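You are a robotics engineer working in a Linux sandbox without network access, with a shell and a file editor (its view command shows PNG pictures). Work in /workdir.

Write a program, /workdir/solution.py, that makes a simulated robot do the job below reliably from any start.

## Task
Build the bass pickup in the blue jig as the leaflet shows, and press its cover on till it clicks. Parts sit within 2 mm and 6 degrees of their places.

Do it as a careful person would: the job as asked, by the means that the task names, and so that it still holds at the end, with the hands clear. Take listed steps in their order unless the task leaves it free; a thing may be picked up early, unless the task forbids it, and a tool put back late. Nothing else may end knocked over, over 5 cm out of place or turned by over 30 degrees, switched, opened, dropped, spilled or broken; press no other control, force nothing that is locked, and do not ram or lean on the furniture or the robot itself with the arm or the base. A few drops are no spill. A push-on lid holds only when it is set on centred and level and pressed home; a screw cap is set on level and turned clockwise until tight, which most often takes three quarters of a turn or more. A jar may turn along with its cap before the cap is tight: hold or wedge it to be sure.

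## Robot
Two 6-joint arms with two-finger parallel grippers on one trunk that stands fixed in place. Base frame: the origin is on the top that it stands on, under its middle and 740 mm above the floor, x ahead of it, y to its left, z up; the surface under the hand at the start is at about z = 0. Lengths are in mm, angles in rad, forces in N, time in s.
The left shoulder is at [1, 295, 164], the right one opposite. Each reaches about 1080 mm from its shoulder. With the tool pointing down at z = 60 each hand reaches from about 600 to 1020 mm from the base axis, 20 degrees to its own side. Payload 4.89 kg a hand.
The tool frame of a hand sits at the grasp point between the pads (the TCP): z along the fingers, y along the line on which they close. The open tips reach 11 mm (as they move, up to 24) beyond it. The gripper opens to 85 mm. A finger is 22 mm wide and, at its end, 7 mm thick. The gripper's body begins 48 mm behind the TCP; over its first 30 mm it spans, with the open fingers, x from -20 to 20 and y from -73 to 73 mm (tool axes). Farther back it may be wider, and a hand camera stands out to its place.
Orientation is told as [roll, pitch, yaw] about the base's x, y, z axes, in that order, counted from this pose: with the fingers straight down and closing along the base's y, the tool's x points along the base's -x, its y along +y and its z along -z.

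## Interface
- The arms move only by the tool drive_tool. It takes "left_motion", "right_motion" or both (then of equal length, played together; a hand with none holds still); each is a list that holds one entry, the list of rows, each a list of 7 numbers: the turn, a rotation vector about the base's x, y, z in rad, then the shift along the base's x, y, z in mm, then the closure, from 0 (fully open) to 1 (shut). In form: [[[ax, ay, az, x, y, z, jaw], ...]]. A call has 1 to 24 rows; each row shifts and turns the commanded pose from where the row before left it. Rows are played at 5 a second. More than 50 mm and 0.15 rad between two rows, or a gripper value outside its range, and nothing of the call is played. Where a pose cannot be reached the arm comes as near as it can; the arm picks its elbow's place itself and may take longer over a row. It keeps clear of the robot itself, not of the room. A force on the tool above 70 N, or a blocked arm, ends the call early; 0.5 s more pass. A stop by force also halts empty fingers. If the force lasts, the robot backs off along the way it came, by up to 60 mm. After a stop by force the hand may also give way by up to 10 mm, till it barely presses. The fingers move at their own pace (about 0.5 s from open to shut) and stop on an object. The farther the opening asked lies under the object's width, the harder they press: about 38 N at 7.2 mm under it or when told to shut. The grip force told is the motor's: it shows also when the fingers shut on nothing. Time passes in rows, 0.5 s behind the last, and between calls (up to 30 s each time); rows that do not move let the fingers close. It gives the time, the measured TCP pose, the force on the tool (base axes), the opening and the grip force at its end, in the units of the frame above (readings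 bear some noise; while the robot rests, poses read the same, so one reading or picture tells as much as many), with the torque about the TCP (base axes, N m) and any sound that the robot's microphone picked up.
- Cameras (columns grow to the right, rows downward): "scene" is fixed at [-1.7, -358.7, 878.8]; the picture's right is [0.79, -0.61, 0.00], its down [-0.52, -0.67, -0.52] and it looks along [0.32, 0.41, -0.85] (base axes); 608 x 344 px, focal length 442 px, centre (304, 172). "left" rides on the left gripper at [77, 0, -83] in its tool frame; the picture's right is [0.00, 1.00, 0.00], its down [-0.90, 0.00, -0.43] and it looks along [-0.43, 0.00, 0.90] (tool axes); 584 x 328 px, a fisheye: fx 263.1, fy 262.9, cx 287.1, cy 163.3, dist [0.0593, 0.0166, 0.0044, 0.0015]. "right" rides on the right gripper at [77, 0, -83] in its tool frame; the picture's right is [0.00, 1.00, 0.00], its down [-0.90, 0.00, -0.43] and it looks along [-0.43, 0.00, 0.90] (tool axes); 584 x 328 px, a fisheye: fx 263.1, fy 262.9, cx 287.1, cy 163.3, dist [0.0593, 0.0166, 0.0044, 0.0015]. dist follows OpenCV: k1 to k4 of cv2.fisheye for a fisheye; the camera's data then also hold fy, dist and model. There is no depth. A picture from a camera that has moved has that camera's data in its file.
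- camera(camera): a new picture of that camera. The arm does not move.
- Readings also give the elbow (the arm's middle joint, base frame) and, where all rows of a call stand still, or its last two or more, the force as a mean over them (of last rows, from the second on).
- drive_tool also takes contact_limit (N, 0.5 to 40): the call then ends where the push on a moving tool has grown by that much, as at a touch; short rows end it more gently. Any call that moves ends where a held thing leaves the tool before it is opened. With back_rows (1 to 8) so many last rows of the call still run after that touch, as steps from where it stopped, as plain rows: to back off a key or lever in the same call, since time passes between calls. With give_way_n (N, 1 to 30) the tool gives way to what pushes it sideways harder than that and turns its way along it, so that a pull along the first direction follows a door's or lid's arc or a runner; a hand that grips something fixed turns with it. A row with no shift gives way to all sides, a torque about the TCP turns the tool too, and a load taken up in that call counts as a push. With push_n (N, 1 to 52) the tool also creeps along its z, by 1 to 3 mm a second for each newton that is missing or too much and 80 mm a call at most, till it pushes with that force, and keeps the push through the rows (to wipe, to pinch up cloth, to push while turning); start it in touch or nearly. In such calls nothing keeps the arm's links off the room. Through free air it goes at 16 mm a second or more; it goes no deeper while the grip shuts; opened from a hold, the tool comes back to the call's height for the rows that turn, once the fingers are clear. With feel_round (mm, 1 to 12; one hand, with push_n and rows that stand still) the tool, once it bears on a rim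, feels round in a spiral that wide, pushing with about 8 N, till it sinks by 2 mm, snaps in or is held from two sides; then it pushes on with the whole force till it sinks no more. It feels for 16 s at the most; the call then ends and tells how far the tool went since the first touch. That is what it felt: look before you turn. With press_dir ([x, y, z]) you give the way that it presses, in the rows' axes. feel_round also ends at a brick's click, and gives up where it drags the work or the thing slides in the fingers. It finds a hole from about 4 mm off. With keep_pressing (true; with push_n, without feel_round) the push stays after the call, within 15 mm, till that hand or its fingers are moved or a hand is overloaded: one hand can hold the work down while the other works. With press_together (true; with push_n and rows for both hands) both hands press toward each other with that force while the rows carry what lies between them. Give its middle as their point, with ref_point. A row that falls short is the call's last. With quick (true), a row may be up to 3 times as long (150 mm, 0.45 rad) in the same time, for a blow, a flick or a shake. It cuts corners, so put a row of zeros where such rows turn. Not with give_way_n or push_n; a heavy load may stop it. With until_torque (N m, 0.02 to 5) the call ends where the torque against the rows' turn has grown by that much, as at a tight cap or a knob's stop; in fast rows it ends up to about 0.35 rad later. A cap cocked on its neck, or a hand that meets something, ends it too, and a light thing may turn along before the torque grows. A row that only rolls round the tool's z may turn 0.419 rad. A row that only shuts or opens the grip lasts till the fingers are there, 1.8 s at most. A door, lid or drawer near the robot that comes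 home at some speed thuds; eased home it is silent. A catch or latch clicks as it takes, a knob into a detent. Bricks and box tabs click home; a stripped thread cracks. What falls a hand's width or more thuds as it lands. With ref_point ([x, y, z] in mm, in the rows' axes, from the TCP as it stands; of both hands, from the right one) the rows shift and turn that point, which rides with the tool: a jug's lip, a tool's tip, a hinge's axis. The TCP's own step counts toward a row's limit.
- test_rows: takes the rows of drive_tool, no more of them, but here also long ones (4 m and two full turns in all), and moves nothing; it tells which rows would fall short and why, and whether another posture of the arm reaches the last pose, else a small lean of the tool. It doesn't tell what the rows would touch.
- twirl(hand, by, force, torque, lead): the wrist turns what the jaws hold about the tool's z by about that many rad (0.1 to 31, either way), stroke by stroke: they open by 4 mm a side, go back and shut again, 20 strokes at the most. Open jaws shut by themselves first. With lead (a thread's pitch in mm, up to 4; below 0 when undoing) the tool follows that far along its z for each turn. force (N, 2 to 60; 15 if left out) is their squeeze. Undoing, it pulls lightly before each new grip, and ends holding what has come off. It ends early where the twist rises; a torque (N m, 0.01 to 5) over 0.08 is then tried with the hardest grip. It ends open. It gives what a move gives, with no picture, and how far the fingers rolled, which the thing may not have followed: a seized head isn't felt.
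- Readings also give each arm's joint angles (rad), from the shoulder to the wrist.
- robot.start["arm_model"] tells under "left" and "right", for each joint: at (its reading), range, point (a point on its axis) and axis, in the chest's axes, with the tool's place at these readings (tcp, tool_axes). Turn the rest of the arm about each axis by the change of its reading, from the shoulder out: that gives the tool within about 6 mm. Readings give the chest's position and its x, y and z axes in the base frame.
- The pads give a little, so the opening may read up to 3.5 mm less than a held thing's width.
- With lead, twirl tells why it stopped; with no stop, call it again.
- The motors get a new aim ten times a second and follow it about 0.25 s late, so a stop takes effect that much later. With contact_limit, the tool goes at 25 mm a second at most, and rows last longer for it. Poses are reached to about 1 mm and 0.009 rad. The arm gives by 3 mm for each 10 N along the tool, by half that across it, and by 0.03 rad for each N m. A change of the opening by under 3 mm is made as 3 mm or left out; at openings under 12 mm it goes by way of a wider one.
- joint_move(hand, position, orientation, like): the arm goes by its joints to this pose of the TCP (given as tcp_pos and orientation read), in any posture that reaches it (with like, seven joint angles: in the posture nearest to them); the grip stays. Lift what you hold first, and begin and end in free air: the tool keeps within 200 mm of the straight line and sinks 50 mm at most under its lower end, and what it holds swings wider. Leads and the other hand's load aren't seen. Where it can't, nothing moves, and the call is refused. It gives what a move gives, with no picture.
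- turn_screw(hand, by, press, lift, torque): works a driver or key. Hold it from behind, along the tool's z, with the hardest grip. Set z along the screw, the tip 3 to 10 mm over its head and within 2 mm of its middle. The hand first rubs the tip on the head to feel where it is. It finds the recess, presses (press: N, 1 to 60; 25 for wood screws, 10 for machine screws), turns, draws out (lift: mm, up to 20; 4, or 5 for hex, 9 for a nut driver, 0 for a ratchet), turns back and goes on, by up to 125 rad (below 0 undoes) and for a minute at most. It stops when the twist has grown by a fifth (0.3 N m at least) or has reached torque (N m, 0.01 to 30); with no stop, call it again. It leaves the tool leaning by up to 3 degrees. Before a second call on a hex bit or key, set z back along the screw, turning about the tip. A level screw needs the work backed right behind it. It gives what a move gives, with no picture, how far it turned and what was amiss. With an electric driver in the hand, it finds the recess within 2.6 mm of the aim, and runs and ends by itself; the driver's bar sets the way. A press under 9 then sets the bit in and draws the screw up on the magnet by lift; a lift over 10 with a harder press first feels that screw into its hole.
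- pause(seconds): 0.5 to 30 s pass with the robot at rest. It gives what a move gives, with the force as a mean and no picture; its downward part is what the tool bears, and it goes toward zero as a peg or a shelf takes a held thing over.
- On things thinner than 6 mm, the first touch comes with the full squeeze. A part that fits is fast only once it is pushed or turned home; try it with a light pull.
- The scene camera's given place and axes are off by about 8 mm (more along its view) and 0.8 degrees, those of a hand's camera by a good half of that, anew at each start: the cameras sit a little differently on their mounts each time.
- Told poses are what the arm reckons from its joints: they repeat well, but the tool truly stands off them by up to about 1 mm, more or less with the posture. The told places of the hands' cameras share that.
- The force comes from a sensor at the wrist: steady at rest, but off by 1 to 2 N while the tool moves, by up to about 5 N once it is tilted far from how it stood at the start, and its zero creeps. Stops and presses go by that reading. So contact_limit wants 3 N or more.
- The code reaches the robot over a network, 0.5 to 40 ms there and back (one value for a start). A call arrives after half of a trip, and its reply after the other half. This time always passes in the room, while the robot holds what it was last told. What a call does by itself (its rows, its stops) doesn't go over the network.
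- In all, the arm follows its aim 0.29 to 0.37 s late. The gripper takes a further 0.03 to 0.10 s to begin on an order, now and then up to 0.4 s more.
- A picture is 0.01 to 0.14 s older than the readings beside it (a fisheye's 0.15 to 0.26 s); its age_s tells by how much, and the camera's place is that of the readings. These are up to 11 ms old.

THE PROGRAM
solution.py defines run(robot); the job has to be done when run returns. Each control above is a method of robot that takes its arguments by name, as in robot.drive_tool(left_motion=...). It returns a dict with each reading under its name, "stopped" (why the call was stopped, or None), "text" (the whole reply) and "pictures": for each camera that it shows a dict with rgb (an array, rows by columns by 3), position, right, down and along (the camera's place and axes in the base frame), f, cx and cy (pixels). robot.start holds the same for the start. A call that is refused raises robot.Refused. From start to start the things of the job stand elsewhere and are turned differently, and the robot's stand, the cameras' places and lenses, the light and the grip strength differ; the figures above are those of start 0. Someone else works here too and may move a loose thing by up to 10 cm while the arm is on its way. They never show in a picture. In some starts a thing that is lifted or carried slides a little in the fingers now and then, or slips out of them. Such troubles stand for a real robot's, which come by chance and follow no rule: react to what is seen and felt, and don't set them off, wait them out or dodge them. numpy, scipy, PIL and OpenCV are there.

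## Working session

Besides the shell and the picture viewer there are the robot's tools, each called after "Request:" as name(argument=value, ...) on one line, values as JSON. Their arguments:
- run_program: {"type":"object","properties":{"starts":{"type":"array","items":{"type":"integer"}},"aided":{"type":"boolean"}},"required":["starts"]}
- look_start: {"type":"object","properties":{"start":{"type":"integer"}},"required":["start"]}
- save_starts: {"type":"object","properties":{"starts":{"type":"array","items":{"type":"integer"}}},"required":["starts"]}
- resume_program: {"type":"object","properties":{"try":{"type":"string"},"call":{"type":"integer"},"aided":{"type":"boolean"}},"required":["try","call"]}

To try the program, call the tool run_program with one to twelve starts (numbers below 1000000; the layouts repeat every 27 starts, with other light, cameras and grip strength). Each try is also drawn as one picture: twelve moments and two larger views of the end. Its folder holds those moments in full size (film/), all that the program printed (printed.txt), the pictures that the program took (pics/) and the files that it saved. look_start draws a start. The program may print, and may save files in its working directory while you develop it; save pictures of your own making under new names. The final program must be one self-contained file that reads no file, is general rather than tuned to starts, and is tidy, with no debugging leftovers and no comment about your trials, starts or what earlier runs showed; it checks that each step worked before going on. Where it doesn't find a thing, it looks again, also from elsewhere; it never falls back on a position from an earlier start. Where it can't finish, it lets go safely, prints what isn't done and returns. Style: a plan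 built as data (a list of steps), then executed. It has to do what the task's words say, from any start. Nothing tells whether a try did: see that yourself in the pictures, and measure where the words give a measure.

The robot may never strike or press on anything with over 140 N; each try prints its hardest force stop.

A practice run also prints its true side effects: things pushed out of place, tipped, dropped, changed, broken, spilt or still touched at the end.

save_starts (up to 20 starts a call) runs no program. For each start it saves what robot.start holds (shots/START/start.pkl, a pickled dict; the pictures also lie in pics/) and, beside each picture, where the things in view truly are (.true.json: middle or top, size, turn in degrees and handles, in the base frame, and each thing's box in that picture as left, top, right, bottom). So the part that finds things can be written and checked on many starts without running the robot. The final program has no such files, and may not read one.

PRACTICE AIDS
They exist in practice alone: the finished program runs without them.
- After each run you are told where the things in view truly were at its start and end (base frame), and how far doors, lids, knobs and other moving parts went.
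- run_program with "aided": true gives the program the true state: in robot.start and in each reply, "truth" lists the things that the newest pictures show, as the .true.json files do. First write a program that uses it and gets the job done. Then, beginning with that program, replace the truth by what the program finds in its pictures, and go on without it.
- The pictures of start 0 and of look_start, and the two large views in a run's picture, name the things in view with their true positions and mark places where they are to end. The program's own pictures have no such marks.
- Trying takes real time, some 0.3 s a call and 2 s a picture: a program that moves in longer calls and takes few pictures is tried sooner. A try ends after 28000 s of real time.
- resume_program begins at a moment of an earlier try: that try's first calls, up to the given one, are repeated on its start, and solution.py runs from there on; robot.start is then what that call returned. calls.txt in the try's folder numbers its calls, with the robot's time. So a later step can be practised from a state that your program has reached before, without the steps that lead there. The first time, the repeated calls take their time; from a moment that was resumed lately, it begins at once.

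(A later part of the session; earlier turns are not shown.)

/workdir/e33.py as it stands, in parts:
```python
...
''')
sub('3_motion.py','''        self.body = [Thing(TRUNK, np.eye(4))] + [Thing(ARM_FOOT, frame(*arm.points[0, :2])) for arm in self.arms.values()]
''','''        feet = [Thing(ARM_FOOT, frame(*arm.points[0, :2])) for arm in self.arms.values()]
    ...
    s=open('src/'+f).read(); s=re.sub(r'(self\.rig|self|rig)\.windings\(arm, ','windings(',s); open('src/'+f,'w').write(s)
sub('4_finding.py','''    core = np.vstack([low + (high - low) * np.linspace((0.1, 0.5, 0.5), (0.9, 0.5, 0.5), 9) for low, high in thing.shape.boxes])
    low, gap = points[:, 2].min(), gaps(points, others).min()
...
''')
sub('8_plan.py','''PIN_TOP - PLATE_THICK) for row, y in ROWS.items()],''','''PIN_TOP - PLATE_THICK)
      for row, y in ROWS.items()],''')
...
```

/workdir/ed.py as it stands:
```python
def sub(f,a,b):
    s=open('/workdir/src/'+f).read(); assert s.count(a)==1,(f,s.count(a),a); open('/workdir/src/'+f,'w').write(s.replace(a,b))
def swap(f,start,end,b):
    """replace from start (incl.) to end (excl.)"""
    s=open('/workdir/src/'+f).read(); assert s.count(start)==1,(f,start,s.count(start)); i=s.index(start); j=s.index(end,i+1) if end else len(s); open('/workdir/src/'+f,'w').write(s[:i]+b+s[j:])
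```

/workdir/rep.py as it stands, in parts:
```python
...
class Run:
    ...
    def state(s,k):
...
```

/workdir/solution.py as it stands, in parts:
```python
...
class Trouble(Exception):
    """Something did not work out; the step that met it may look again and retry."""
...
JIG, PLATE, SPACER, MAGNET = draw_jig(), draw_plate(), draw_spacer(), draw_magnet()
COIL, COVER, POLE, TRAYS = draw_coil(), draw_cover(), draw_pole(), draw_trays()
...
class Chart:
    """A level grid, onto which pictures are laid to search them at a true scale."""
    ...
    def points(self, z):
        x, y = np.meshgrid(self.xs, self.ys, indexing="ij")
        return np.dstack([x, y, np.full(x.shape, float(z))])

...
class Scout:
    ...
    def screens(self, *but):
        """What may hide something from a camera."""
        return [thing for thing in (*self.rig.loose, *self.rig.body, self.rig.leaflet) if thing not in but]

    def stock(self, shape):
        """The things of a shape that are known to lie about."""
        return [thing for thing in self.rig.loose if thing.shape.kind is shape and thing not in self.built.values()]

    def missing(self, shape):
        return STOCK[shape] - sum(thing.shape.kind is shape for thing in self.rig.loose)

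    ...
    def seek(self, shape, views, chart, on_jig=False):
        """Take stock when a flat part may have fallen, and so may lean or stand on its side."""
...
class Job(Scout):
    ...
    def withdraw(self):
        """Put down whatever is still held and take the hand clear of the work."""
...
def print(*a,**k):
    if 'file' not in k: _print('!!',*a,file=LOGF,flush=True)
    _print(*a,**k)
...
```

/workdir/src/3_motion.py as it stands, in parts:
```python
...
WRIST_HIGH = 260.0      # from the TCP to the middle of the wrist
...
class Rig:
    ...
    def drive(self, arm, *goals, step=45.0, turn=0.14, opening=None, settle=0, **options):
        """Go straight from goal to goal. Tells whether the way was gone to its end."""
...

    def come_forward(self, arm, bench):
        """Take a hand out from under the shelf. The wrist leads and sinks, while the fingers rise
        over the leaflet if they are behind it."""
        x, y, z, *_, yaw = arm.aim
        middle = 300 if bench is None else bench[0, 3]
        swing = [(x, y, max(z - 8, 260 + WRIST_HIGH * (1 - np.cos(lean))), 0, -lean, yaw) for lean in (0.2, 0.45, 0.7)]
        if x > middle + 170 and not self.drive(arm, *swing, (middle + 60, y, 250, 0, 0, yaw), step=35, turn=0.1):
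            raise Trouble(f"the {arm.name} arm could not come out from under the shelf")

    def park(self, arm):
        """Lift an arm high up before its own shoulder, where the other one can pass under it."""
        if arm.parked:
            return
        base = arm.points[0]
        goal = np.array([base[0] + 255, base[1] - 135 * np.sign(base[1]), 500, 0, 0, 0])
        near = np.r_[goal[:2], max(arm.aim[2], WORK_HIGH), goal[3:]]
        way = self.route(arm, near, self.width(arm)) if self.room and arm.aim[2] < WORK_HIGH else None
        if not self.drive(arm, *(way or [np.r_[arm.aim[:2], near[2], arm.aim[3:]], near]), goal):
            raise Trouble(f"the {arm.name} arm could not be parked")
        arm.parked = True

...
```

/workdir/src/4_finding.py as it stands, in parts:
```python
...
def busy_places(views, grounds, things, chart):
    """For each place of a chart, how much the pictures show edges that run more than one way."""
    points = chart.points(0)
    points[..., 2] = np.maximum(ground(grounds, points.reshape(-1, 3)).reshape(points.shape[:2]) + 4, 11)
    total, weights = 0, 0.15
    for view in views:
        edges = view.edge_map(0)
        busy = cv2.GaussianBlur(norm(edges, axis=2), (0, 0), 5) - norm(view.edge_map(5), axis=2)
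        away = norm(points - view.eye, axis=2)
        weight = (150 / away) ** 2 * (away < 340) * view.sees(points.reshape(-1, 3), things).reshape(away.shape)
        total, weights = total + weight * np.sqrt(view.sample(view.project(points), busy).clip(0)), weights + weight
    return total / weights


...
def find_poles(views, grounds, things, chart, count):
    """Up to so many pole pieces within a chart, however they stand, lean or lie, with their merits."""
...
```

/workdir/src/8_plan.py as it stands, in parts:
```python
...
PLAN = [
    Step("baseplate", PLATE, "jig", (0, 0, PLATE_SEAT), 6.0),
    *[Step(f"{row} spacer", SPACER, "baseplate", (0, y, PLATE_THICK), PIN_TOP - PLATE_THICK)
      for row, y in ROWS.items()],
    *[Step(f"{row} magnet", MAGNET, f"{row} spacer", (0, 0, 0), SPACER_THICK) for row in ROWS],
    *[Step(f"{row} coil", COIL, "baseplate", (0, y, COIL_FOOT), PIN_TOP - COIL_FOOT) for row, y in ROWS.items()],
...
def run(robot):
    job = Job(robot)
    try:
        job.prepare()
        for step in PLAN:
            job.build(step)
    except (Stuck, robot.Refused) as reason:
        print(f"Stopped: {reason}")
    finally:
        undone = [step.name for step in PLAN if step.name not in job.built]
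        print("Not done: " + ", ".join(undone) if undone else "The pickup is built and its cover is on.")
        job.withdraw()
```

```bash
cd /workdir; cat > e34.py <<'E'
from ed import *
sub('4_finding.py','''    total, weights = 0, 0.15
''','''    total, weights = np.zeros(points.shape[:2]), 0.15
''')
swap('3_motion.py','    def come_forward(self','    def park(self','''    def come_forward(self, arm, bench):
        """Take a hand out from under the shelf. The wrist leads and sinks, while the fingers rise
        over the leaflet if they are behind it. If the bench is unknown, the hand comes close to the robot."""
        x, y, z, *_, yaw = arm.aim
        clear = arm.points[0, 0] + 300 if bench is None else bench[0, 3] + 60
        swing = [(x, y, max(z - 8, 260 + WRIST_HIGH * (1 - np.cos(lean))), 0, -lean, yaw) for lean in (0.2, 0.45, 0.7)]
        if x > clear + 110 and not self.drive(arm, *swing, (clear, y, 250, 0, 0, yaw), step=35, turn=0.1):
            raise Trouble(f"the {arm.name} arm could not come out from under the shelf")

''')
sub('8_plan.py','''    except (Stuck, robot.Refused) as reason:
        print(f"Stopped: {reason}")
    finally:
        undone = [step.name for step in PLAN if step.name not in job.built]
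        print("Not done: " + ", ".join(undone) if undone else "The pickup is built and its cover is on.")
        job.withdraw()''','''    except Exception as reason:     # whatever ends the job early, the hand must still let go and clear off
        print(f"Stopped: {reason}")
    job.withdraw()
    undone = [step.name for step in PLAN if step.name not in job.built]
    print("Not done: " + ", ".join(undone) if undone else "The pickup is built and its cover is on.")''')
E
python e34.py; python build.py; export OMP_NUM_THREADS=1 OPENBLAS_NUM_THREADS=1; python t51.py 017_start101 | tail -2; python - <<'E'
from rep import *
R=Run('031_start205'); job=R.state(4)
print(job.rig.arms['right'].points[0],job.rig.arms['left'].points[0])
print(find_poles([], [job.rig.bench], job.screens(), Chart((300,0),(12,12),1.5),1))
for shape in (MAGNET,POLE,COVER):
    t=job.stock(shape)[0]; job.rig.loose.remove(t); job.seek(shape,[],Chart((300,0),(60,60),2),True); print(job.missing(shape))
E
awk 'length>120{print FILENAME":"FNR": "$0}' src/*.py; tail -22 solution.py
```

```text
2246 lines
    right [ 467.84 -119.67    7.97   -0.01    0.39   89.88] hand [ -0.    -0.    30.55   0.     0.   180.  ] 56.6 63.1 2.4 True
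cover 330 0.3
[  60.  -420.   163.9] [ 60.  420.  163.9]
[]
1
1
1
    Step("baseplate", PLATE, "jig", (0, 0, PLATE_SEAT), 6.0),
    *[Step(f"{row} spacer", SPACER, "baseplate", (0, y, PLATE_THICK), PIN_TOP - PLATE_THICK)
      for row, y in ROWS.items()],
    *[Step(f"{row} magnet", MAGNET, f"{row} spacer", (0, 0, 0), SPACER_THICK) for row in ROWS],
    *[Step(f"{row} coil", COIL, "baseplate", (0, y, COIL_FOOT), PIN_TOP - COIL_FOOT) for row, y in ROWS.items()],
    *[Step(f"{row} pole piece {k + 1}", POLE, f"{row} coil", (x, 0, POLE_LONG / 2), COIL_THICK + 1)
      for row in ROWS for k, x in enumerate(POLE_XS)],
    Step("cover", COVER, "baseplate", (0, 0, PLATE_THICK), 6.8),
]


def run(robot):
    job = Job(robot)
    try:
        job.prepare()
        for step in PLAN:
            job.build(step)
    except Exception as reason:     # whatever ends the job early, the hand must still let go and clear off
        print(f"Stopped: {reason}")
    job.withdraw()
    undone = [step.name for step in PLAN if step.name not in job.built]
    print("Not done: " + ", ".join(undone) if undone else "The pickup is built and its cover is on.")
```

Request:
run_program(starts=[216,218,219,222,223,225,226,229,231,233])

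```text
start 216: the program ran to its end; ended at 1563 s after 906 calls; force stops 0; side effects: none; picture: runs/033_start216/film.png
truly, at the start (base frame, mm): blue pickup jig middle [310.0, 135.0, 17.0], turned -90.0 degrees; brass baseplate middle [410.0, 340.0, 25.0], turned -90.0 degrees; white spacer frame middle [297.0, 340.0, 18.0], turned -90.0 degrees; grey magnet bar middle [215.0, 340.0, 18.0], turned -90.0 degrees; copper-wound coil middle [303.0, -70.0, 15.0], turned -90.0 degrees; white spacer frame middle [341.0, 340.0, 18.0], turned -90.0 degrees; grey magnet bar middle [257.0, 340.0, 18.0], turned -90.0 degrees; copper-wound coil middle [355.0, -70.0, 15.0], turned -90.0 degrees; steel pole piece middle [239.0, 27.0, 10.0], turned 98.0 degrees; steel pole piece middle [267.0, 27.0, 10.0], turned 48.0 degrees; steel pole piece middle [63.0, -203.0, 10.0], turned -16.0 degrees; steel pole piece middle [187.0, -120.0, 18.0], turned -76.0 degrees; steel pole piece middle [258.0, -219.0, 10.0], turned 32.0 degrees; steel pole piece middle [291.0, 19.0, 10.0], turned 91.0 degrees; steel pole piece middle [343.0, 22.0, 10.0], turned -42.0 degrees; steel pole piece middle [164.0, -204.0, 10.0], turned 15.0 degrees
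truly, at the end (base frame, mm): blue pickup jig middle [310.0, 135.0, 17.0], turned -90.0 degrees; brass baseplate middle [311.0, 136.0, 38.0], turned -90.0 degrees; white spacer frame middle [298.0, 136.0, 34.0], turned -90.0 degrees; grey magnet bar middle [298.0, 136.0, 34.0], turned -90.0 degrees; copper-wound coil middle [298.0, 136.0, 43.0], turned -90.0 degrees; white spacer frame middle [323.0, 136.0, 34.0], turned -91.0 degrees; grey magnet bar middle [323.0, 137.0, 34.0], turned -90.0 degrees; copper-wound coil middle [327.0, 100.0, 43.0], turned -100.0 degrees; steel pole piece middle [316.0, 139.0, 46.0], turned 102.0 degrees; steel pole piece middle [319.0, 157.0, 46.0], turned 11.0 degrees; steel pole piece middle [63.0, -203.0, 10.0], turned -16.0 degrees; steel pole piece middle [187.0, -120.0, 18.0], turned -76.0 degrees; steel pole piece middle [258.0, -219.0, 10.0], turned 32.0 degrees; steel pole piece middle [291.0, 19.0, 10.0], turned 91.0 degrees; steel pole piece middle [323.0, 173.0, 46.0], turned -42.0 degrees; steel pole piece middle [164.0, -204.0, 10.0], turned 15.0 degrees
far pole piece 2: the pole piece did not go in
far pole piece 2: the pole piece did not go in
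far pole piece 2: the pole piece did not go in
far pole piece 3: the pole piece did not go in
far pole piece 4: the pole piece did not go in
far pole piece 4: the pole piece did not go in
far pole piece 4: the pole piece did not go in
far pole piece 4: the pole piece did not go in
far pole piece 4: the pole piece did not go in
far pole piece 4: the pole piece did not go in
far pole piece 4: the pole piece did not go in
far pole piece 4: the pole piece did not go in
far pole piece 4: the pole piece did not go in
far pole piece 4: the pole piece did not go in
far pole piece 4: the pole piece did not go in
far pole piece 4: the pole piece did not go in
far pole piece 4: the pole piece did not go in
far pole piece 4: the pole piece did not go in
Stopped: the far pole piece 4 could not be fitted
Not done: far pole piece 4, far pole piece 5, near pole piece 1, near pole piece 2, near pole piece 3, near pole piece 4, near pole piece 5, cover

start 218: the program ran to its end; ended at 755 s after 542 calls; force stops 0; side effects: none; picture: runs/033_start218/film.png
truly, at the start (base frame, mm): blue pickup jig middle [310.0, 135.0, 17.0], turned -90.0 degrees; brass baseplate middle [410.0, 340.0, 25.0], turned -90.0 degrees; white spacer frame middle [297.0, 340.0, 18.0], turned -90.0 degrees; grey magnet bar middle [215.0, 340.0, 18.0], turned -90.0 degrees; copper-wound coil middle [303.0, -70.0, 15.0], turned -90.0 degrees; white spacer frame middle [341.0, 340.0, 18.0], turned -90.0 degrees; grey magnet bar middle [257.0, 340.0, 18.0], turned -90.0 degrees; copper-wound coil middle [355.0, -70.0, 15.0], turned -90.0 degrees; steel pole piece middle [165.0, -38.0, 10.0], turned 100.0 degrees; steel pole piece middle [196.0, 21.0, 10.0], turned -125.0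 degrees; steel pole piece middle [262.0, -218.0, 10.0], turned -55.0 degrees; steel pole piece middle [92.0, -181.0, 10.0], turned 61.0 degrees; steel pole piece middle [250.0, -70.0, 18.0], turned -38.0 degrees; steel pole piece middle [399.0, -150.0, 18.0], turned 174.0 degrees; steel pole piece middle [399.0, 28.0, 10.0], turned -139.0 degrees; steel pole piece middle [243.0, -162.0, 10.0], turned 50.0 degrees
truly, at the end (base frame, mm): blue pickup jig middle [310.0, 135.0, 17.0], turned -90.0 degrees; brass baseplate middle [311.0, 136.0, 38.0], turned -90.0 degrees; white spacer frame middle [324.0, 135.0, 34.0], turned -90.0 degrees; grey magnet bar middle [298.0, 136.0, 34.0], turned -90.0 degrees; copper-wound coil middle [298.0, 136.0, 43.0], turned -90.0 degrees; white spacer frame middle [298.0, 136.0, 34.0], turned -90.0 degrees; grey magnet bar middle [324.0, 135.0, 34.0], turned -90.0 degrees; copper-wound coil middle [323.0, 136.0, 43.0], turned -91.0 degrees; steel pole piece middle [323.0, 119.0, 46.0], turned 100.0 degrees; steel pole piece middle [323.0, 154.0, 46.0], turned -125.0 degrees; steel pole piece middle [298.0, 118.0, 46.0], turned -55.0 degrees; steel pole piece middle [298.0, 100.0, 46.0], turned 83.0 degrees; steel pole piece middle [323.0, 136.0, 46.0], turned -38.0 degrees; steel pole piece middle [323.0, 100.0, 46.0], turned 173.0 degrees; steel pole piece middle [324.0, 172.0, 46.0], turned -139.0 degrees; steel pole piece middle [298.0, 172.0, 46.0], turned 51.0 degrees
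The pickup is built and its cover is on.

start 219: the program ran to its end; ended at 1221 s after 816 calls; force stops 0; side effects: none; picture: runs/033_start219/film.png
truly, at the start (base frame, mm): blue pickup jig middle [359.0, 138.0, 17.0], turned 177.0 degrees; brass baseplate middle [460.0, 290.0, 25.0], turned -90.0 degrees; white spacer frame middle [347.0, 290.0, 18.0], turned -90.0 degrees; grey magnet bar middle [265.0, 290.0, 18.0], turned -90.0 degrees; copper-wound coil middle [353.0, -120.0, 15.0], turned -90.0 degrees; white spacer frame middle [391.0, 290.0, 18.0], turned -90.0 degrees; grey magnet bar middle [307.0, 290.0, 18.0], turned -90.0 degrees; copper-wound coil middle [405.0, -120.0, 15.0], turned -90.0 degrees; steel pole piece middle [432.0, -22.0, 10.0], turned -64.0 degrees; steel pole piece middle [373.0, -24.0, 10.0], turned -129.0 degrees; steel pole piece middle [230.0, -156.0, 18.0], turned 83.0 degrees; steel pole piece middle [219.0, -130.0, 10.0], turned 3.0 degrees; steel pole piece middle [275.0, -219.0, 10.0], turned 97.0 degrees; steel pole piece middle [281.0, -23.0, 10.0], turned -56.0 degrees; steel pole piece middle [327.0, -30.0, 9.0], turned -105.0 degrees; steel pole piece middle [233.0, -195.0, 18.0], turned -71.0 degrees
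truly, at the end (base frame, mm): blue pickup jig middle [359.0, 138.0, 17.0], turned 177.0 degrees; brass baseplate middle [359.0, 138.0, 38.0], turned -4.0 degrees; white spacer frame middle [358.0, 126.0, 34.0], turned -4.0 degrees; grey magnet bar middle [360.0, 151.0, 34.0], turned -3.0 degrees; copper-wound coil middle [358.0, 126.0, 43.0], turned -3.0 degrees; white spacer frame middle [360.0, 151.0, 34.0], turned -4.0 degrees; grey magnet bar middle [358.0, 127.0, 34.0], turned -4.0 degrees; copper-wound coil middle [359.0, 151.0, 43.0], turned -4.0 degrees; steel pole piece middle [376.0, 125.0, 46.0], turned -65.0 degrees; steel pole piece middle [394.0, 124.0, 46.0], turned -129.0 degrees; steel pole piece middle [322.0, 129.0, 46.0], turned 80.0 degrees; steel pole piece middle [340.0, 128.0, 46.0], turned 115.0 degrees; steel pole piece middle [359.0, 152.0, 46.0], turned -176.0 degrees; steel pole piece middle [358.0, 127.0, 46.0], turned 30.0 degrees; steel pole piece middle [341.0, 153.0, 46.0], turned 78.0 degrees; steel pole piece middle [395.0, 149.0, 46.0], turned -74.0 degrees
near magnet: the magnet slipped out of the fingers
near magnet: the magnet slipped out of the fingers
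near pole piece 4: the pole piece slipped out of the fingers
near pole piece 4: the pole piece slipped out of the fingers
near pole piece 4: the pole piece slipped out of the fingers
The pickup is built and its cover is on.

start 222: the program ran to its end; ended at 835 s after 559 calls; force stops 0; side effects: none; picture: runs/033_start222/film.png
truly, at the start (base frame, mm): blue pickup jig middle [251.0, 157.0, 17.0], turned 169.0 degrees; brass baseplate middle [410.0, 340.0, 25.0], turned -90.0 degrees; white spacer frame middle [297.0, 340.0, 18.0], turned -90.0 degrees; grey magnet bar middle [215.0, 340.0, 18.0], turned -90.0 degrees; copper-wound coil middle [303.0, -70.0, 15.0], turned -90.0 degrees; white spacer frame middle [341.0, 340.0, 18.0], turned -90.0 degrees; grey magnet bar middle [257.0, 340.0, 18.0], turned -90.0 degrees; copper-wound coil middle [355.0, -70.0, 15.0], turned -90.0 degrees; steel pole piece middle [348.0, -152.0, 18.0], turned -21.0 degrees; steel pole piece middle [183.0, -18.0, 18.0], turned 131.0 degrees; steel pole piece middle [170.0, -77.0, 10.0], turned -9.0 degrees; steel pole piece middle [170.0, -142.0, 10.0], turned 66.0 degrees; steel pole piece middle [118.0, -201.0, 10.0], turned 171.0 degrees; steel pole piece middle [293.0, -168.0, 10.0], turned 119.0 degrees; steel pole piece middle [352.0, 27.0, 10.0], turned -13.0 degrees; steel pole piece middle [183.0, -194.0, 10.0], turned -167.0 degrees
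truly, at the end (base frame, mm): blue pickup jig middle [251.0, 157.0, 17.0], turned 169.0 degrees; brass baseplate middle [252.0, 157.0, 38.0], turned -11.0 degrees; white spacer frame middle [250.0, 145.0, 34.0], turned -11.0 degrees; grey magnet bar middle [254.0, 170.0, 34.0], turned -11.0 degrees; copper-wound coil middle [250.0, 145.0, 43.0], turned -11.0 degrees; white spacer frame middle [254.0, 169.0, 34.0], turned -11.0 degrees; grey magnet bar middle [250.0, 145.0, 34.0], turned -11.0 degrees; copper-wound coil middle [254.0, 169.0, 43.0], turned -11.0 degrees; steel pole piece middle [290.0, 163.0, 46.0], turned 14.0 degrees; steel pole piece middle [268.0, 141.0, 46.0], turned 120.0 degrees; steel pole piece middle [250.0, 144.0, 46.0], turned 70.0 degrees; steel pole piece middle [215.0, 151.0, 46.0], turned 56.0 degrees; steel pole piece middle [218.0, 176.0, 46.0], turned 138.0 degrees; steel pole piece middle [272.0, 166.0, 46.0], turned 110.0 degrees; steel pole piece middle [285.0, 138.0, 46.0], turned -22.0 degrees; steel pole piece middle [237.0, 172.0, 46.0], turned -179.0 degrees
The pickup is built and its cover is on.

start 223: the program ran to its end; ended at 1058 s after 724 calls; force stops 0; side effects: none; picture: runs/033_start223/film.png
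truly, at the start (base frame, mm): blue pickup jig middle [385.0, -155.0, 17.0], turned -146.0 degrees; brass baseplate middle [460.0, 40.0, 25.0], turned -90.0 degrees; white spacer frame middle [347.0, 40.0, 18.0], turned -90.0 degrees; grey magnet bar middle [265.0, 40.0, 18.0], turned -90.0 degrees; copper-wound coil middle [353.0, -370.0, 15.0], turned -90.0 degrees; white spacer frame middle [391.0, 40.0, 18.0], turned -90.0 degrees; grey magnet bar middle [307.0, 40.0, 18.0], turned -90.0 degrees; copper-wound coil middle [405.0, -370.0, 15.0], turned -90.0 degrees; steel pole piece middle [268.0, -276.0, 10.0], turned -128.0 degrees; steel pole piece middle [322.0, -357.0, 18.0], turned -84.0 degrees; steel pole piece middle [280.0, -500.0, 10.0], turned 166.0 degrees; steel pole piece middle [317.0, -468.0, 10.0], turned -168.0 degrees; steel pole piece middle [234.0, -435.0, 18.0], turned 15.0 degrees; steel pole piece middle [426.0, -468.0, 5.0], turned 1.0 degrees; steel pole piece middle [314.0, -277.0, 10.0], turned 118.0 degrees; steel pole piece middle [222.0, -410.0, 9.0], turned 168.0 degrees
truly, at the end (base frame, mm): blue pickup jig middle [385.0, -155.0, 17.0], turned -146.0 degrees; brass baseplate middle [384.0, -155.0, 38.0], turned -146.0 degrees; white spacer frame middle [377.0, -145.0, 34.0], turned -147.0 degrees; grey magnet bar middle [378.0, -145.0, 34.0], turned -147.0 degrees; copper-wound coil middle [377.0, -145.0, 43.0], turned -147.0 degrees; white spacer frame middle [391.0, -166.0, 34.0], turned -147.0 degrees; grey magnet bar middle [392.0, -166.0, 34.0], turned -147.0 degrees; copper-wound coil middle [391.0, -166.0, 43.0], turned -147.0 degrees; steel pole piece middle [406.0, -156.0, 46.0], turned 176.0 degrees; steel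 pole piece middle [391.0, -166.0, 46.0], turned -72.0 degrees; steel pole piece middle [407.0, -125.0, 46.0], turned 178.0 degrees; steel pole piece middle [361.0, -186.0, 46.0], turned 135.0 degrees; steel pole piece middle [376.0, -176.0, 46.0], turned 26.0 degrees; steel pole piece middle [347.0, -164.0, 46.0], turned 135.0 degrees; steel pole piece middle [421.0, -146.0, 46.0], turned 62.0 degrees; steel pole piece middle [377.0, -145.0, 46.0], turned -158.0 degrees
The pickup is built and its cover is on.

start 225: the program ran to its end; ended at 814 s after 567 calls; force stops 0; side effects: none; picture: runs/033_start225/film.png
truly, at the start (base frame, mm): blue pickup jig middle [407.0, 76.0, 17.0], turned 91.0 degrees; brass baseplate middle [460.0, 290.0, 25.0], turned -90.0 degrees; white spacer frame middle [347.0, 290.0, 18.0], turned -90.0 degrees; grey magnet bar middle [265.0, 290.0, 18.0], turned -90.0 degrees; copper-wound coil middle [353.0, -120.0, 15.0], turned -90.0 degrees; white spacer frame middle [391.0, 290.0, 18.0], turned -90.0 degrees; grey magnet bar middle [307.0, 290.0, 18.0], turned -90.0 degrees; copper-wound coil middle [405.0, -120.0, 15.0], turned -90.0 degrees; steel pole piece middle [237.0, -90.0, 18.0], turned 1.0 degrees; steel pole piece middle [406.0, -198.0, 18.0], turned 99.0 degrees; steel pole piece middle [205.0, -150.0, 10.0], turned -136.0 degrees; steel pole piece middle [278.0, -262.0, 10.0], turned -179.0 degrees; steel pole piece middle [231.0, -146.0, 18.0], turned 58.0 degrees; steel pole piece middle [376.0, -39.0, 18.0], turned -65.0 degrees; steel pole piece middle [427.0, -29.0, 10.0], turned 152.0 degrees; steel pole piece middle [319.0, -218.0, 10.0], turned 91.0 degrees
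truly, at the end (base frame, mm): blue pickup jig middle [407.0, 76.0, 17.0], turned 91.0 degrees; brass baseplate middle [408.0, 77.0, 38.0], turned -89.0 degrees; white spacer frame middle [420.0, 77.0, 34.0], turned -89.0 degrees; grey magnet bar middle [420.0, 77.0, 34.0], turned -89.0 degrees; copper-wound coil middle [421.0, 77.0, 43.0], turned -89.0 degrees; white spacer frame middle [396.0, 77.0, 34.0], turned -89.0 degrees; grey magnet bar middle [396.0, 77.0, 34.0], turned -89.0 degrees; copper-wound coil middle [395.0, 77.0, 43.0], turned -89.0 degrees; steel pole piece middle [395.0, 77.0, 46.0], turned 3.0 degrees; steel pole piece middle [395.0, 113.0, 46.0], turned 34.0 degrees; steel pole piece middle [421.0, 59.0, 46.0], turned -134.0 degrees; steel pole piece middle [420.0, 94.0, 46.0], turned -177.0 degrees; steel pole piece middle [395.0, 95.0, 46.0], turned 60.0 degrees; steel pole piece middle [396.0, 59.0, 46.0], turned -63.0 degrees; steel pole piece middle [397.0, 41.0, 46.0], turned 154.0 degrees; steel pole piece middle [422.0, 41.0, 46.0], turned 92.0 degrees
The pickup is built and its cover is on.

start 226: the program ran to its end; ended at 851 s after 596 calls; force stops 0; side effects: none; picture: runs/033_start226/film.png
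truly, at the start (base frame, mm): blue pickup jig middle [250.0, 140.0, 17.0], turned 126.0 degrees; brass baseplate middle [410.0, 340.0, 25.0], turned -90.0 degrees; white spacer frame middle [297.0, 340.0, 18.0], turned -90.0 degrees; grey magnet bar middle [215.0, 340.0, 18.0], turned -90.0 degrees; copper-wound coil middle [303.0, -70.0, 15.0], turned -90.0 degrees; white spacer frame middle [341.0, 340.0, 18.0], turned -90.0 degrees; grey magnet bar middle [257.0, 340.0, 18.0], turned -90.0 degrees; copper-wound coil middle [353.0, -39.0, 15.0], turned -96.0 degrees; steel pole piece middle [181.0, 6.0, 18.0], turned 81.0 degrees; steel pole piece middle [272.0, -9.0, 18.0], turned 159.0 degrees; steel pole piece middle [272.0, -62.0, 18.0], turned -23.0 degrees; steel pole piece middle [283.0, -218.0, 10.0], turned 138.0 degrees; steel pole piece middle [238.0, -211.0, 10.0], turned 53.0 degrees; steel pole piece middle [369.0, -146.0, 18.0], turned 78.0 degrees; steel pole piece middle [185.0, -18.0, 18.0], turned -30.0 degrees; steel pole piece middle [144.0, -183.0, 10.0], turned -2.0 degrees
truly, at the end (base frame, mm): blue pickup jig middle [250.0, 140.0, 17.0], turned 126.0 degrees; brass baseplate middle [251.0, 140.0, 38.0], turned -54.0 degrees; white spacer frame middle [241.0, 133.0, 34.0], turned -54.0 degrees; grey magnet bar middle [261.0, 147.0, 34.0], turned -54.0 degrees; copper-wound coil middle [241.0, 132.0, 43.0], turned -54.0 degrees; white spacer frame middle [261.0, 147.0, 34.0], turned -54.0 degrees; grey magnet bar middle [241.0, 132.0, 34.0], turned -54.0 degrees; copper-wound coil middle [261.0, 147.0, 43.0], turned -54.0 degrees; steel pole piece middle [251.0, 118.0, 46.0], turned 117.0 degrees; steel pole piece middle [262.0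, 103.0, 46.0], turned 150.0 degrees; steel pole piece middle [230.0, 147.0, 46.0], turned -32.0 degrees; steel pole piece middle [240.0, 177.0, 46.0], turned 129.0 degrees; steel pole piece middle [251.0, 162.0, 46.0], turned 45.0 degrees; steel pole piece middle [283.0, 118.0, 46.0], turned 115.0 degrees; steel pole piece middle [241.0, 133.0, 46.0], turned -40.0 degrees; steel pole piece middle [272.0, 132.0, 46.0], turned 158.0 degrees
far coil: the coil is no longer where it was
The pickup is built and its cover is on.

start 229: the program ran to its end; ended at 897 s after 605 calls; force stops 0; side effects: none; picture: runs/033_start229/film.png
truly, at the start (base frame, mm): blue pickup jig middle [360.0, 85.0, 17.0], turned -90.0 degrees; brass baseplate middle [460.0, 290.0, 25.0], turned -90.0 degrees; white spacer frame middle [347.0, 290.0, 18.0], turned -90.0 degrees; grey magnet bar middle [265.0, 290.0, 18.0], turned -90.0 degrees; copper-wound coil middle [353.0, -120.0, 15.0], turned -90.0 degrees; white spacer frame middle [391.0, 290.0, 18.0], turned -90.0 degrees; grey magnet bar middle [307.0, 290.0, 18.0], turned -90.0 degrees; copper-wound coil middle [405.0, -120.0, 15.0], turned -90.0 degrees; steel pole piece middle [230.0, -29.0, 10.0], turned -74.0 degrees; steel pole piece middle [474.0, -40.0, 18.0], turned -11.0 degrees; steel pole piece middle [216.0, -212.0, 10.0], turned 23.0 degrees; steel pole piece middle [237.0, -158.0, 18.0], turned 114.0 degrees; steel pole piece middle [229.0, -255.0, 10.0], turned 117.0 degrees; steel pole piece middle [485.0, -203.0, 18.0], turned -111.0 degrees; steel pole piece middle [397.0, -21.0, 10.0], turned -97.0 degrees; steel pole piece middle [281.0, -261.0, 10.0], turned -173.0 degrees
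truly, at the end (base frame, mm): blue pickup jig middle [360.0, 85.0, 17.0], turned -90.0 degrees; brass baseplate middle [361.0, 85.0, 38.0], turned -90.0 degrees; white spacer frame middle [349.0, 84.0, 34.0], turned -90.0 degrees; grey magnet bar middle [348.0, 84.0, 34.0], turned -90.0 degrees; copper-wound coil middle [374.0, 84.0, 43.0], turned -90.0 degrees; white spacer frame middle [373.0, 85.0, 34.0], turned -90.0 degrees; grey magnet bar middle [373.0, 85.0, 34.0], turned -90.0 degrees; copper-wound coil middle [349.0, 84.0, 43.0], turned -90.0 degrees; steel pole piece middle [374.0, 84.0, 46.0], turned -97.0 degrees; steel pole piece middle [374.0, 102.0, 46.0], turned -11.0 degrees; steel pole piece middle [349.0, 84.0, 46.0], turned 0.0 degrees; steel pole piece middle [374.0, 66.0, 46.0], turned 139.0 degrees; steel pole piece middle [349.0, 48.0, 46.0], turned 118.0 degrees; steel pole piece middle [348.0, 120.0, 46.0], turned -109.0 degrees; steel pole piece middle [374.0, 120.0, 46.0], turned -98.0 degrees; steel pole piece middle [349.0, 66.0, 46.0], turned -171.0 degrees
far coil: the coil slipped out of the fingers
The pickup is built and its cover is on.

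start 231: the program ran to its end; ended at 765 s after 543 calls; force stops 0; side effects: none; picture: runs/033_start231/film.png
truly, at the start (base frame, mm): blue pickup jig middle [250.0, 132.0, 17.0], turned -11.0 degrees; brass baseplate middle [410.0, 340.0, 25.0], turned -90.0 degrees; white spacer frame middle [297.0, 340.0, 18.0], turned -90.0 degrees; grey magnet bar middle [215.0, 340.0, 18.0], turned -90.0 degrees; copper-wound coil middle [303.0, -70.0, 15.0], turned -90.0 degrees; white spacer frame middle [341.0, 340.0, 18.0], turned -90.0 degrees; grey magnet bar middle [257.0, 340.0, 18.0], turned -90.0 degrees; copper-wound coil middle [355.0, -70.0, 15.0], turned -90.0 degrees; steel pole piece middle [291.0, 7.0, 18.0], turned -122.0 degrees; steel pole piece middle [392.0, 29.0, 10.0], turned 156.0 degrees; steel pole piece middle [167.0, -120.0, 10.0], turned -100.0 degrees; steel pole piece middle [263.0, -184.0, 10.0], turned -94.0 degrees; steel pole piece middle [154.0, -61.0, 10.0], turned -47.0 degrees; steel pole piece middle [301.0, -167.0, 10.0], turned 7.0 degrees; steel pole piece middle [347.0, 7.0, 18.0], turned -114.0 degrees; steel pole piece middle [250.0, -70.0, 18.0], turned -180.0 degrees
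truly, at the end (base frame, mm): blue pickup jig middle [250.0, 132.0, 17.0], turned -11.0 degrees; brass baseplate middle [251.0, 133.0, 38.0], turned -11.0 degrees; white spacer frame middle [254.0, 145.0, 34.0], turned -11.0 degrees; grey magnet bar middle [248.0, 120.0, 34.0], turned -11.0 degrees; copper-wound coil middle [254.0, 145.0, 43.0], turned -11.0 degrees; white spacer frame middle [248.0, 120.0, 34.0], turned -11.0 degrees; grey magnet bar middle [254.0, 145.0, 34.0], turned -11.0 degrees; copper-wound coil middle [249.0, 120.0, 43.0], turned -12.0 degrees; steel pole piece middle [219.0, 152.0, 46.0], turned -111.0 degrees; steel pole piece middle [254.0, 145.0, 46.0], turned 145.0 degrees; steel pole piece middle [214.0, 128.0, 46.0], turned -44.0 degrees; steel pole piece middle [267.0, 117.0, 46.0], turned -84.0 degrees; steel pole piece middle [289.0, 138.0, 46.0], turned -81.0 degrees; steel pole piece middle [249.0, 121.0, 46.0], turned -4.0 degrees; steel pole piece middle [237.0, 149.0, 46.0], turned -113.0 degrees; steel pole piece middle [272.0, 141.0, 46.0], turned 169.0 degrees
The pickup is built and its cover is on.

start 233: the program ran to its end; ended at 913 s after 628 calls; force stops 0; side effects: none; picture: runs/033_start233/film.png
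truly, at the start (base frame, mm): blue pickup jig middle [310.0, 135.0, 17.0], turned -90.0 degrees; brass baseplate middle [410.0, 340.0, 25.0], turned -90.0 degrees; white spacer frame middle [297.0, 340.0, 18.0], turned -90.0 degrees; grey magnet bar middle [215.0, 340.0, 18.0], turned -90.0 degrees; copper-wound coil middle [303.0, -70.0, 15.0], turned -90.0 degrees; white spacer frame middle [341.0, 340.0, 18.0], turned -90.0 degrees; grey magnet bar middle [257.0, 340.0, 18.0], turned -90.0 degrees; copper-wound coil middle [355.0, -70.0, 15.0], turned -90.0 degrees; steel pole piece middle [378.0, 27.0, 10.0], turned 54.0 degrees; steel pole piece middle [349.0, 34.0, 5.0], turned 179.0 degrees; steel pole piece middle [170.0, -151.0, 10.0], turned 150.0 degrees; steel pole piece middle [234.0, -169.0, 10.0], turned -17.0 degrees; steel pole piece middle [83.0, -177.0, 10.0], turned 172.0 degrees; steel pole piece middle [168.0, 28.0, 10.0], turned -158.0 degrees; steel pole piece middle [273.0, -38.0, 18.0], turned -112.0 degrees; steel pole piece middle [79.0, -210.0, 10.0], turned -102.0 degrees
truly, at the end (base frame, mm): blue pickup jig middle [310.0, 135.0, 17.0], turned -90.0 degrees; brass baseplate middle [311.0, 136.0, 38.0], turned -90.0 degrees; white spacer frame middle [298.0, 136.0, 34.0], turned -90.0 degrees; grey magnet bar middle [298.0, 136.0, 34.0], turned -90.0 degrees; copper-wound coil middle [323.0, 135.0, 43.0], turned -90.0 degrees; white spacer frame middle [324.0, 135.0, 34.0], turned -90.0 degrees; grey magnet bar middle [324.0, 135.0, 34.0], turned -90.0 degrees; copper-wound coil middle [298.0, 135.0, 43.0], turned -90.0 degrees; steel pole piece middle [298.0, 99.0, 46.0], turned -103.0 degrees; steel pole piece middle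 [298.0, 171.0, 46.0], turned 149.0 degrees; steel pole piece middle [323.0, 100.0, 46.0], turned -16.0 degrees; steel pole piece middle [298.0, 136.0, 46.0], turned -166.0 degrees; steel pole piece middle [323.0, 136.0, 46.0], turned 178.0 degrees; steel pole piece middle [322.0, 154.0, 46.0], turned -112.0 degrees; steel pole piece middle [298.0, 117.0, 46.0], turned -80.0 degrees; steel pole piece middle [298.0, 153.0, 46.0], turned 91.0 degrees
near coil: the coil slipped out of the fingers
The pickup is built and its cover is on.
```

```bash
cd /workdir; cat t73.py; grep camera runs/033_start216/calls.txt | awk '{printf "%s(%s) ", $1,$2}' | cut -c1-1500
```

```text
from rep import *
import sys
R=Run(sys.argv[1]); cs=[int(a) for a in sys.argv[2:]] or R.cams[-6:]
print(R.cams[-25:])
ims=[]
for c in cs:
    v=R.V(c); im=v.rgb.clip(0,255).astype(np.uint8).copy()
    cv2.putText(im,str(c),(5,20),0,.7,(255,255,0),2); ims.append(im)
while len(ims)%3: ims.append(ims[0]*0)
cv2.imwrite('v/'+sys.argv[1][-3:]+'.png',np.vstack([np.hstack(ims[i:i+3]) for i in range(0,len(ims),3)])[...,::-1])
7(14.1) 10(15.7) 13(18.8) 16(21.8) 20(32.2) 23(37.5) 26(40.6) 29(45.9) 32(47.5) 35(51.0) 38(53.7) 41(55.6) 44(59.1) 47(60.8) 50(62.2) 53(65.7) 56(67.6) 59(69.1) 62(72.8) 65(74.5) 69(84.2) 73(120.7) 76(124.2) 79(128.3) 88(139.3) 91(142.7) 104(162.2) 107(164.5) 116(175.5) 119(178.0) 132(199.9) 135(202.3) 144(213.3) 147(215.9) 160(237.0) 163(239.5) 176(256.9) 179(260.1) 191(278.2) 194(280.9) 207(298.1) 210(301.4) 222(319.8) 225(322.7) 234(334.0) 236(335.5) 239(338.9) 241(340.4) 254(364.5) 257(367.2) 266(378.6) 269(381.2) 277(393.8) 290(414.0) 293(418.2) 302(428.1) 305(431.8) 314(446.2) 317(450.4) 326(460.9) 329(464.7) 347(509.7) 356(520.2) 359(523.9) 377(568.0) 386(577.7) 389(581.4) 407(625.8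) 416(635.4) 419(639.1) 428(653.9) 431(658.1) 440(668.2) 443(671.8) 461(716.4) 470(726.1) 473(729.6) 484(750.2) 487(754.7) 496(765.4) 499(768.8) 517(813.0) 526(822.6) 529(826.0) 547(869.7) 556(879.4) 559(882.7) 577(926.5) 586(936.3) 589(939.6) 607(983.9) 616(993.6) 619(996.9) 637(1040.9) 646(1050.6) 649(1053.9) 667(1098.6) 676(1108.2) 679(1111.5) 697(1155.7) 706(1165.4) 709(1168.7) 727(1213.0) 736(1222.8) 739(1226.1) 757(1270.6) 766(1281.7) 769(1285.0) 787(1329.7) 796(1339.4) 799(1342.7) 817(1387.3) 826(1397.0) 829(1400.3) 847(1445.8) 856(1456.3) 859(1459.7) 877(1504.1) 886(1514.6) 889(1517.9) 
```

View /workdir/runs/033_start216/film.png

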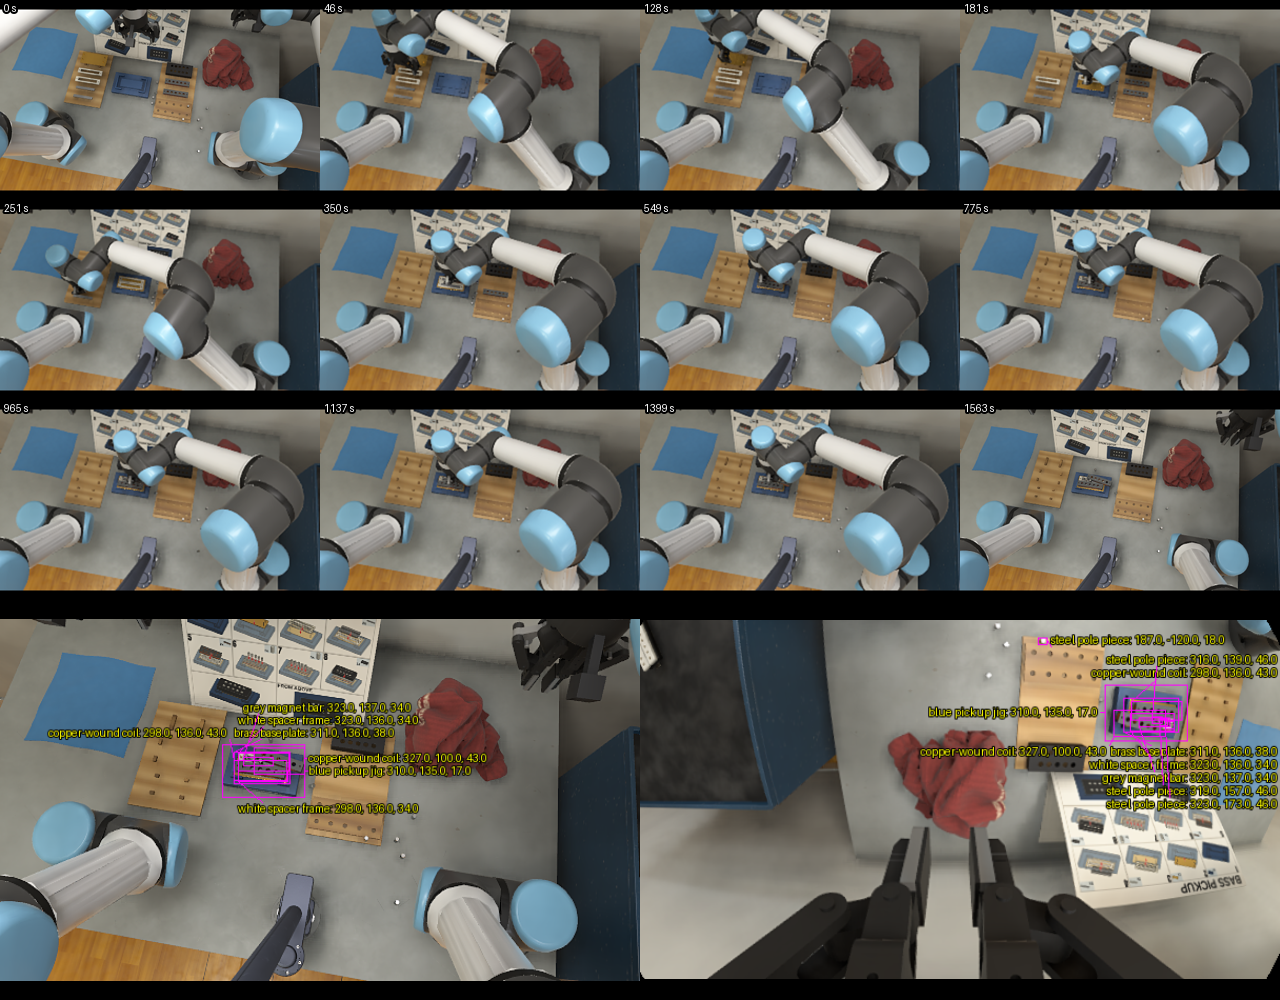

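```bash
cd /workdir && cat t73.py && ls runs/033_start216 | head -30 && ls runs/033_start216/pics | tr '\n' ' '
```

```text
from rep import *
import sys
R=Run(sys.argv[1]); cs=[int(a) for a in sys.argv[2:]] or R.cams[-6:]
print(R.cams[-25:])
ims=[]
for c in cs:
    v=R.V(c); im=v.rgb.clip(0,255).astype(np.uint8).copy()
    cv2.putText(im,str(c),(5,20),0,.7,(255,255,0),2); ims.append(im)
while len(ims)%3: ims.append(ims[0]*0)
cv2.imwrite('v/'+sys.argv[1][-3:]+'.png',np.vstack([np.hstack(ims[i:i+3]) for i in range(0,len(ims),3)])[...,::-1])
calls.txt
film
film.png
pics
printed.txt
solution.py
000_left.json 000_left.png 000_right.json 000_right.png 000_scene.json 000_scene.png 009_right.json 009_right.png 012_right.json 012_right.png 015_right.json 015_right.png 019_right.json 019_right.png 024_right.json 024_right.png 028_right.json 028_right.png 031_right.json 031_right.png 035_right.json 035_right.png 038_right.json 038_right.png 042_right.json 042_right.png 045_right.json 045_right.png 048_right.json 048_right.png 052_right.json 052_right.png 055_right.json 055_right.png 058_right.json 058_right.png 062_right.json 062_right.png 065_right.json 065_right.png 068_right.json 068_right.png 072_right.json 072_right.png 075_right.json 075_right.png 080_right.json 080_right.png 086_right.json 086_right.png 089_right.json 089_right.png 093_right.json 093_right.png 103_right.json 103_right.png 106_right.json 106_right.png 122_right.json 122_right.png 125_right.json 125_right.png 135_right.json 135_right.png 138_right.json 138_right.png 153_right.json 153_right.png 157_right.json 157_right.png 167_right.json 167_right.png 170_right.json 170_right.png 184_right.json 184_right.png 188_right.json 188_right.png 202_right.json 202_right.png 205_right.json 205_right.png 218_right.json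 218_right.png 222_right.json 222_right.png 236_right.json 236_right.png 239_right.json 239_right.png 252_right.json 252_right.png 255_right.json 255_right.png 265_right.json 265_right.png 267_right.json 267_right.png 270_right.json 270_right.png 272_right.json 272_right.png 286_right.json 286_right.png 289_right.json 289_right.png 299_right.json 299_right.png 302_right.json 302_right.png 311_right.json 311_right.png 325_right.json 325_right.png 328_right.json 328_right.png 337_right.json 337_right.png 340_right.json 340_right.png 350_right.json 350_right.png 353_right.json 353_right.png 363_right.json 363_right.png 366_right.json 366_right.png 385_right.json 385_right.png 395_right.json 395_right.png 398_right.json 398_right.png 417_right.json 417_right.png 426_right.json 426_right.png 430_right.json 430_right.png 449_right.json 449_right.png 458_right.json 458_right.png 461_right.json 461_right.png 471_right.json 471_right.png 474_right.json 474_right.png 483_right.json 483_right.png 486_right.json 486_right.png 505_right.json 505_right.png 514_right.json 514_right.png 517_right.json 517_right.png 529_right.json 529_right.png 532_right.json 532_right.png 541_right.json 541_right.png 544_right.json 544_right.png 563_right.json 563_right.png 573_right.json 573_right.png 576_right.json 576_right.png 595_right.json 595_right.png 604_right.json 604_right.png 607_right.json 607_right.png 626_right.json 626_right.png 635_right.json 635_right.png 638_right.json 638_right.png 657_right.json 657_right.png 666_right.json 666_right.png 669_right.json 669_right.png 688_right.json 688_right.png 697_right.json 697_right.png 700_right.json 700_right.png 719_right.json 719_right.png 728_right.json 728_right.png 731_right.json 731_right.png 750_right.json 750_right.png 759_right.json 759_right.png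 762_right.json 762_right.png 781_right.json 781_right.png 790_right.json 790_right.png 793_right.json 793_right.png 812_right.json 812_right.png 821_right.json 821_right.png 824_right.json 824_right.png 843_right.json 843_right.png 852_right.json 852_right.png 855_right.json 855_right.png 873_right.json 873_right.png 882_right.json 882_right.png 886_right.json 886_right.png 904_right.json 904_right.png 913_right.json 913_right.png 916_right.json 916_right.png 935_right.json 935_right.png 944_right.json 944_right.png 947_right.json 947_right.png 
```

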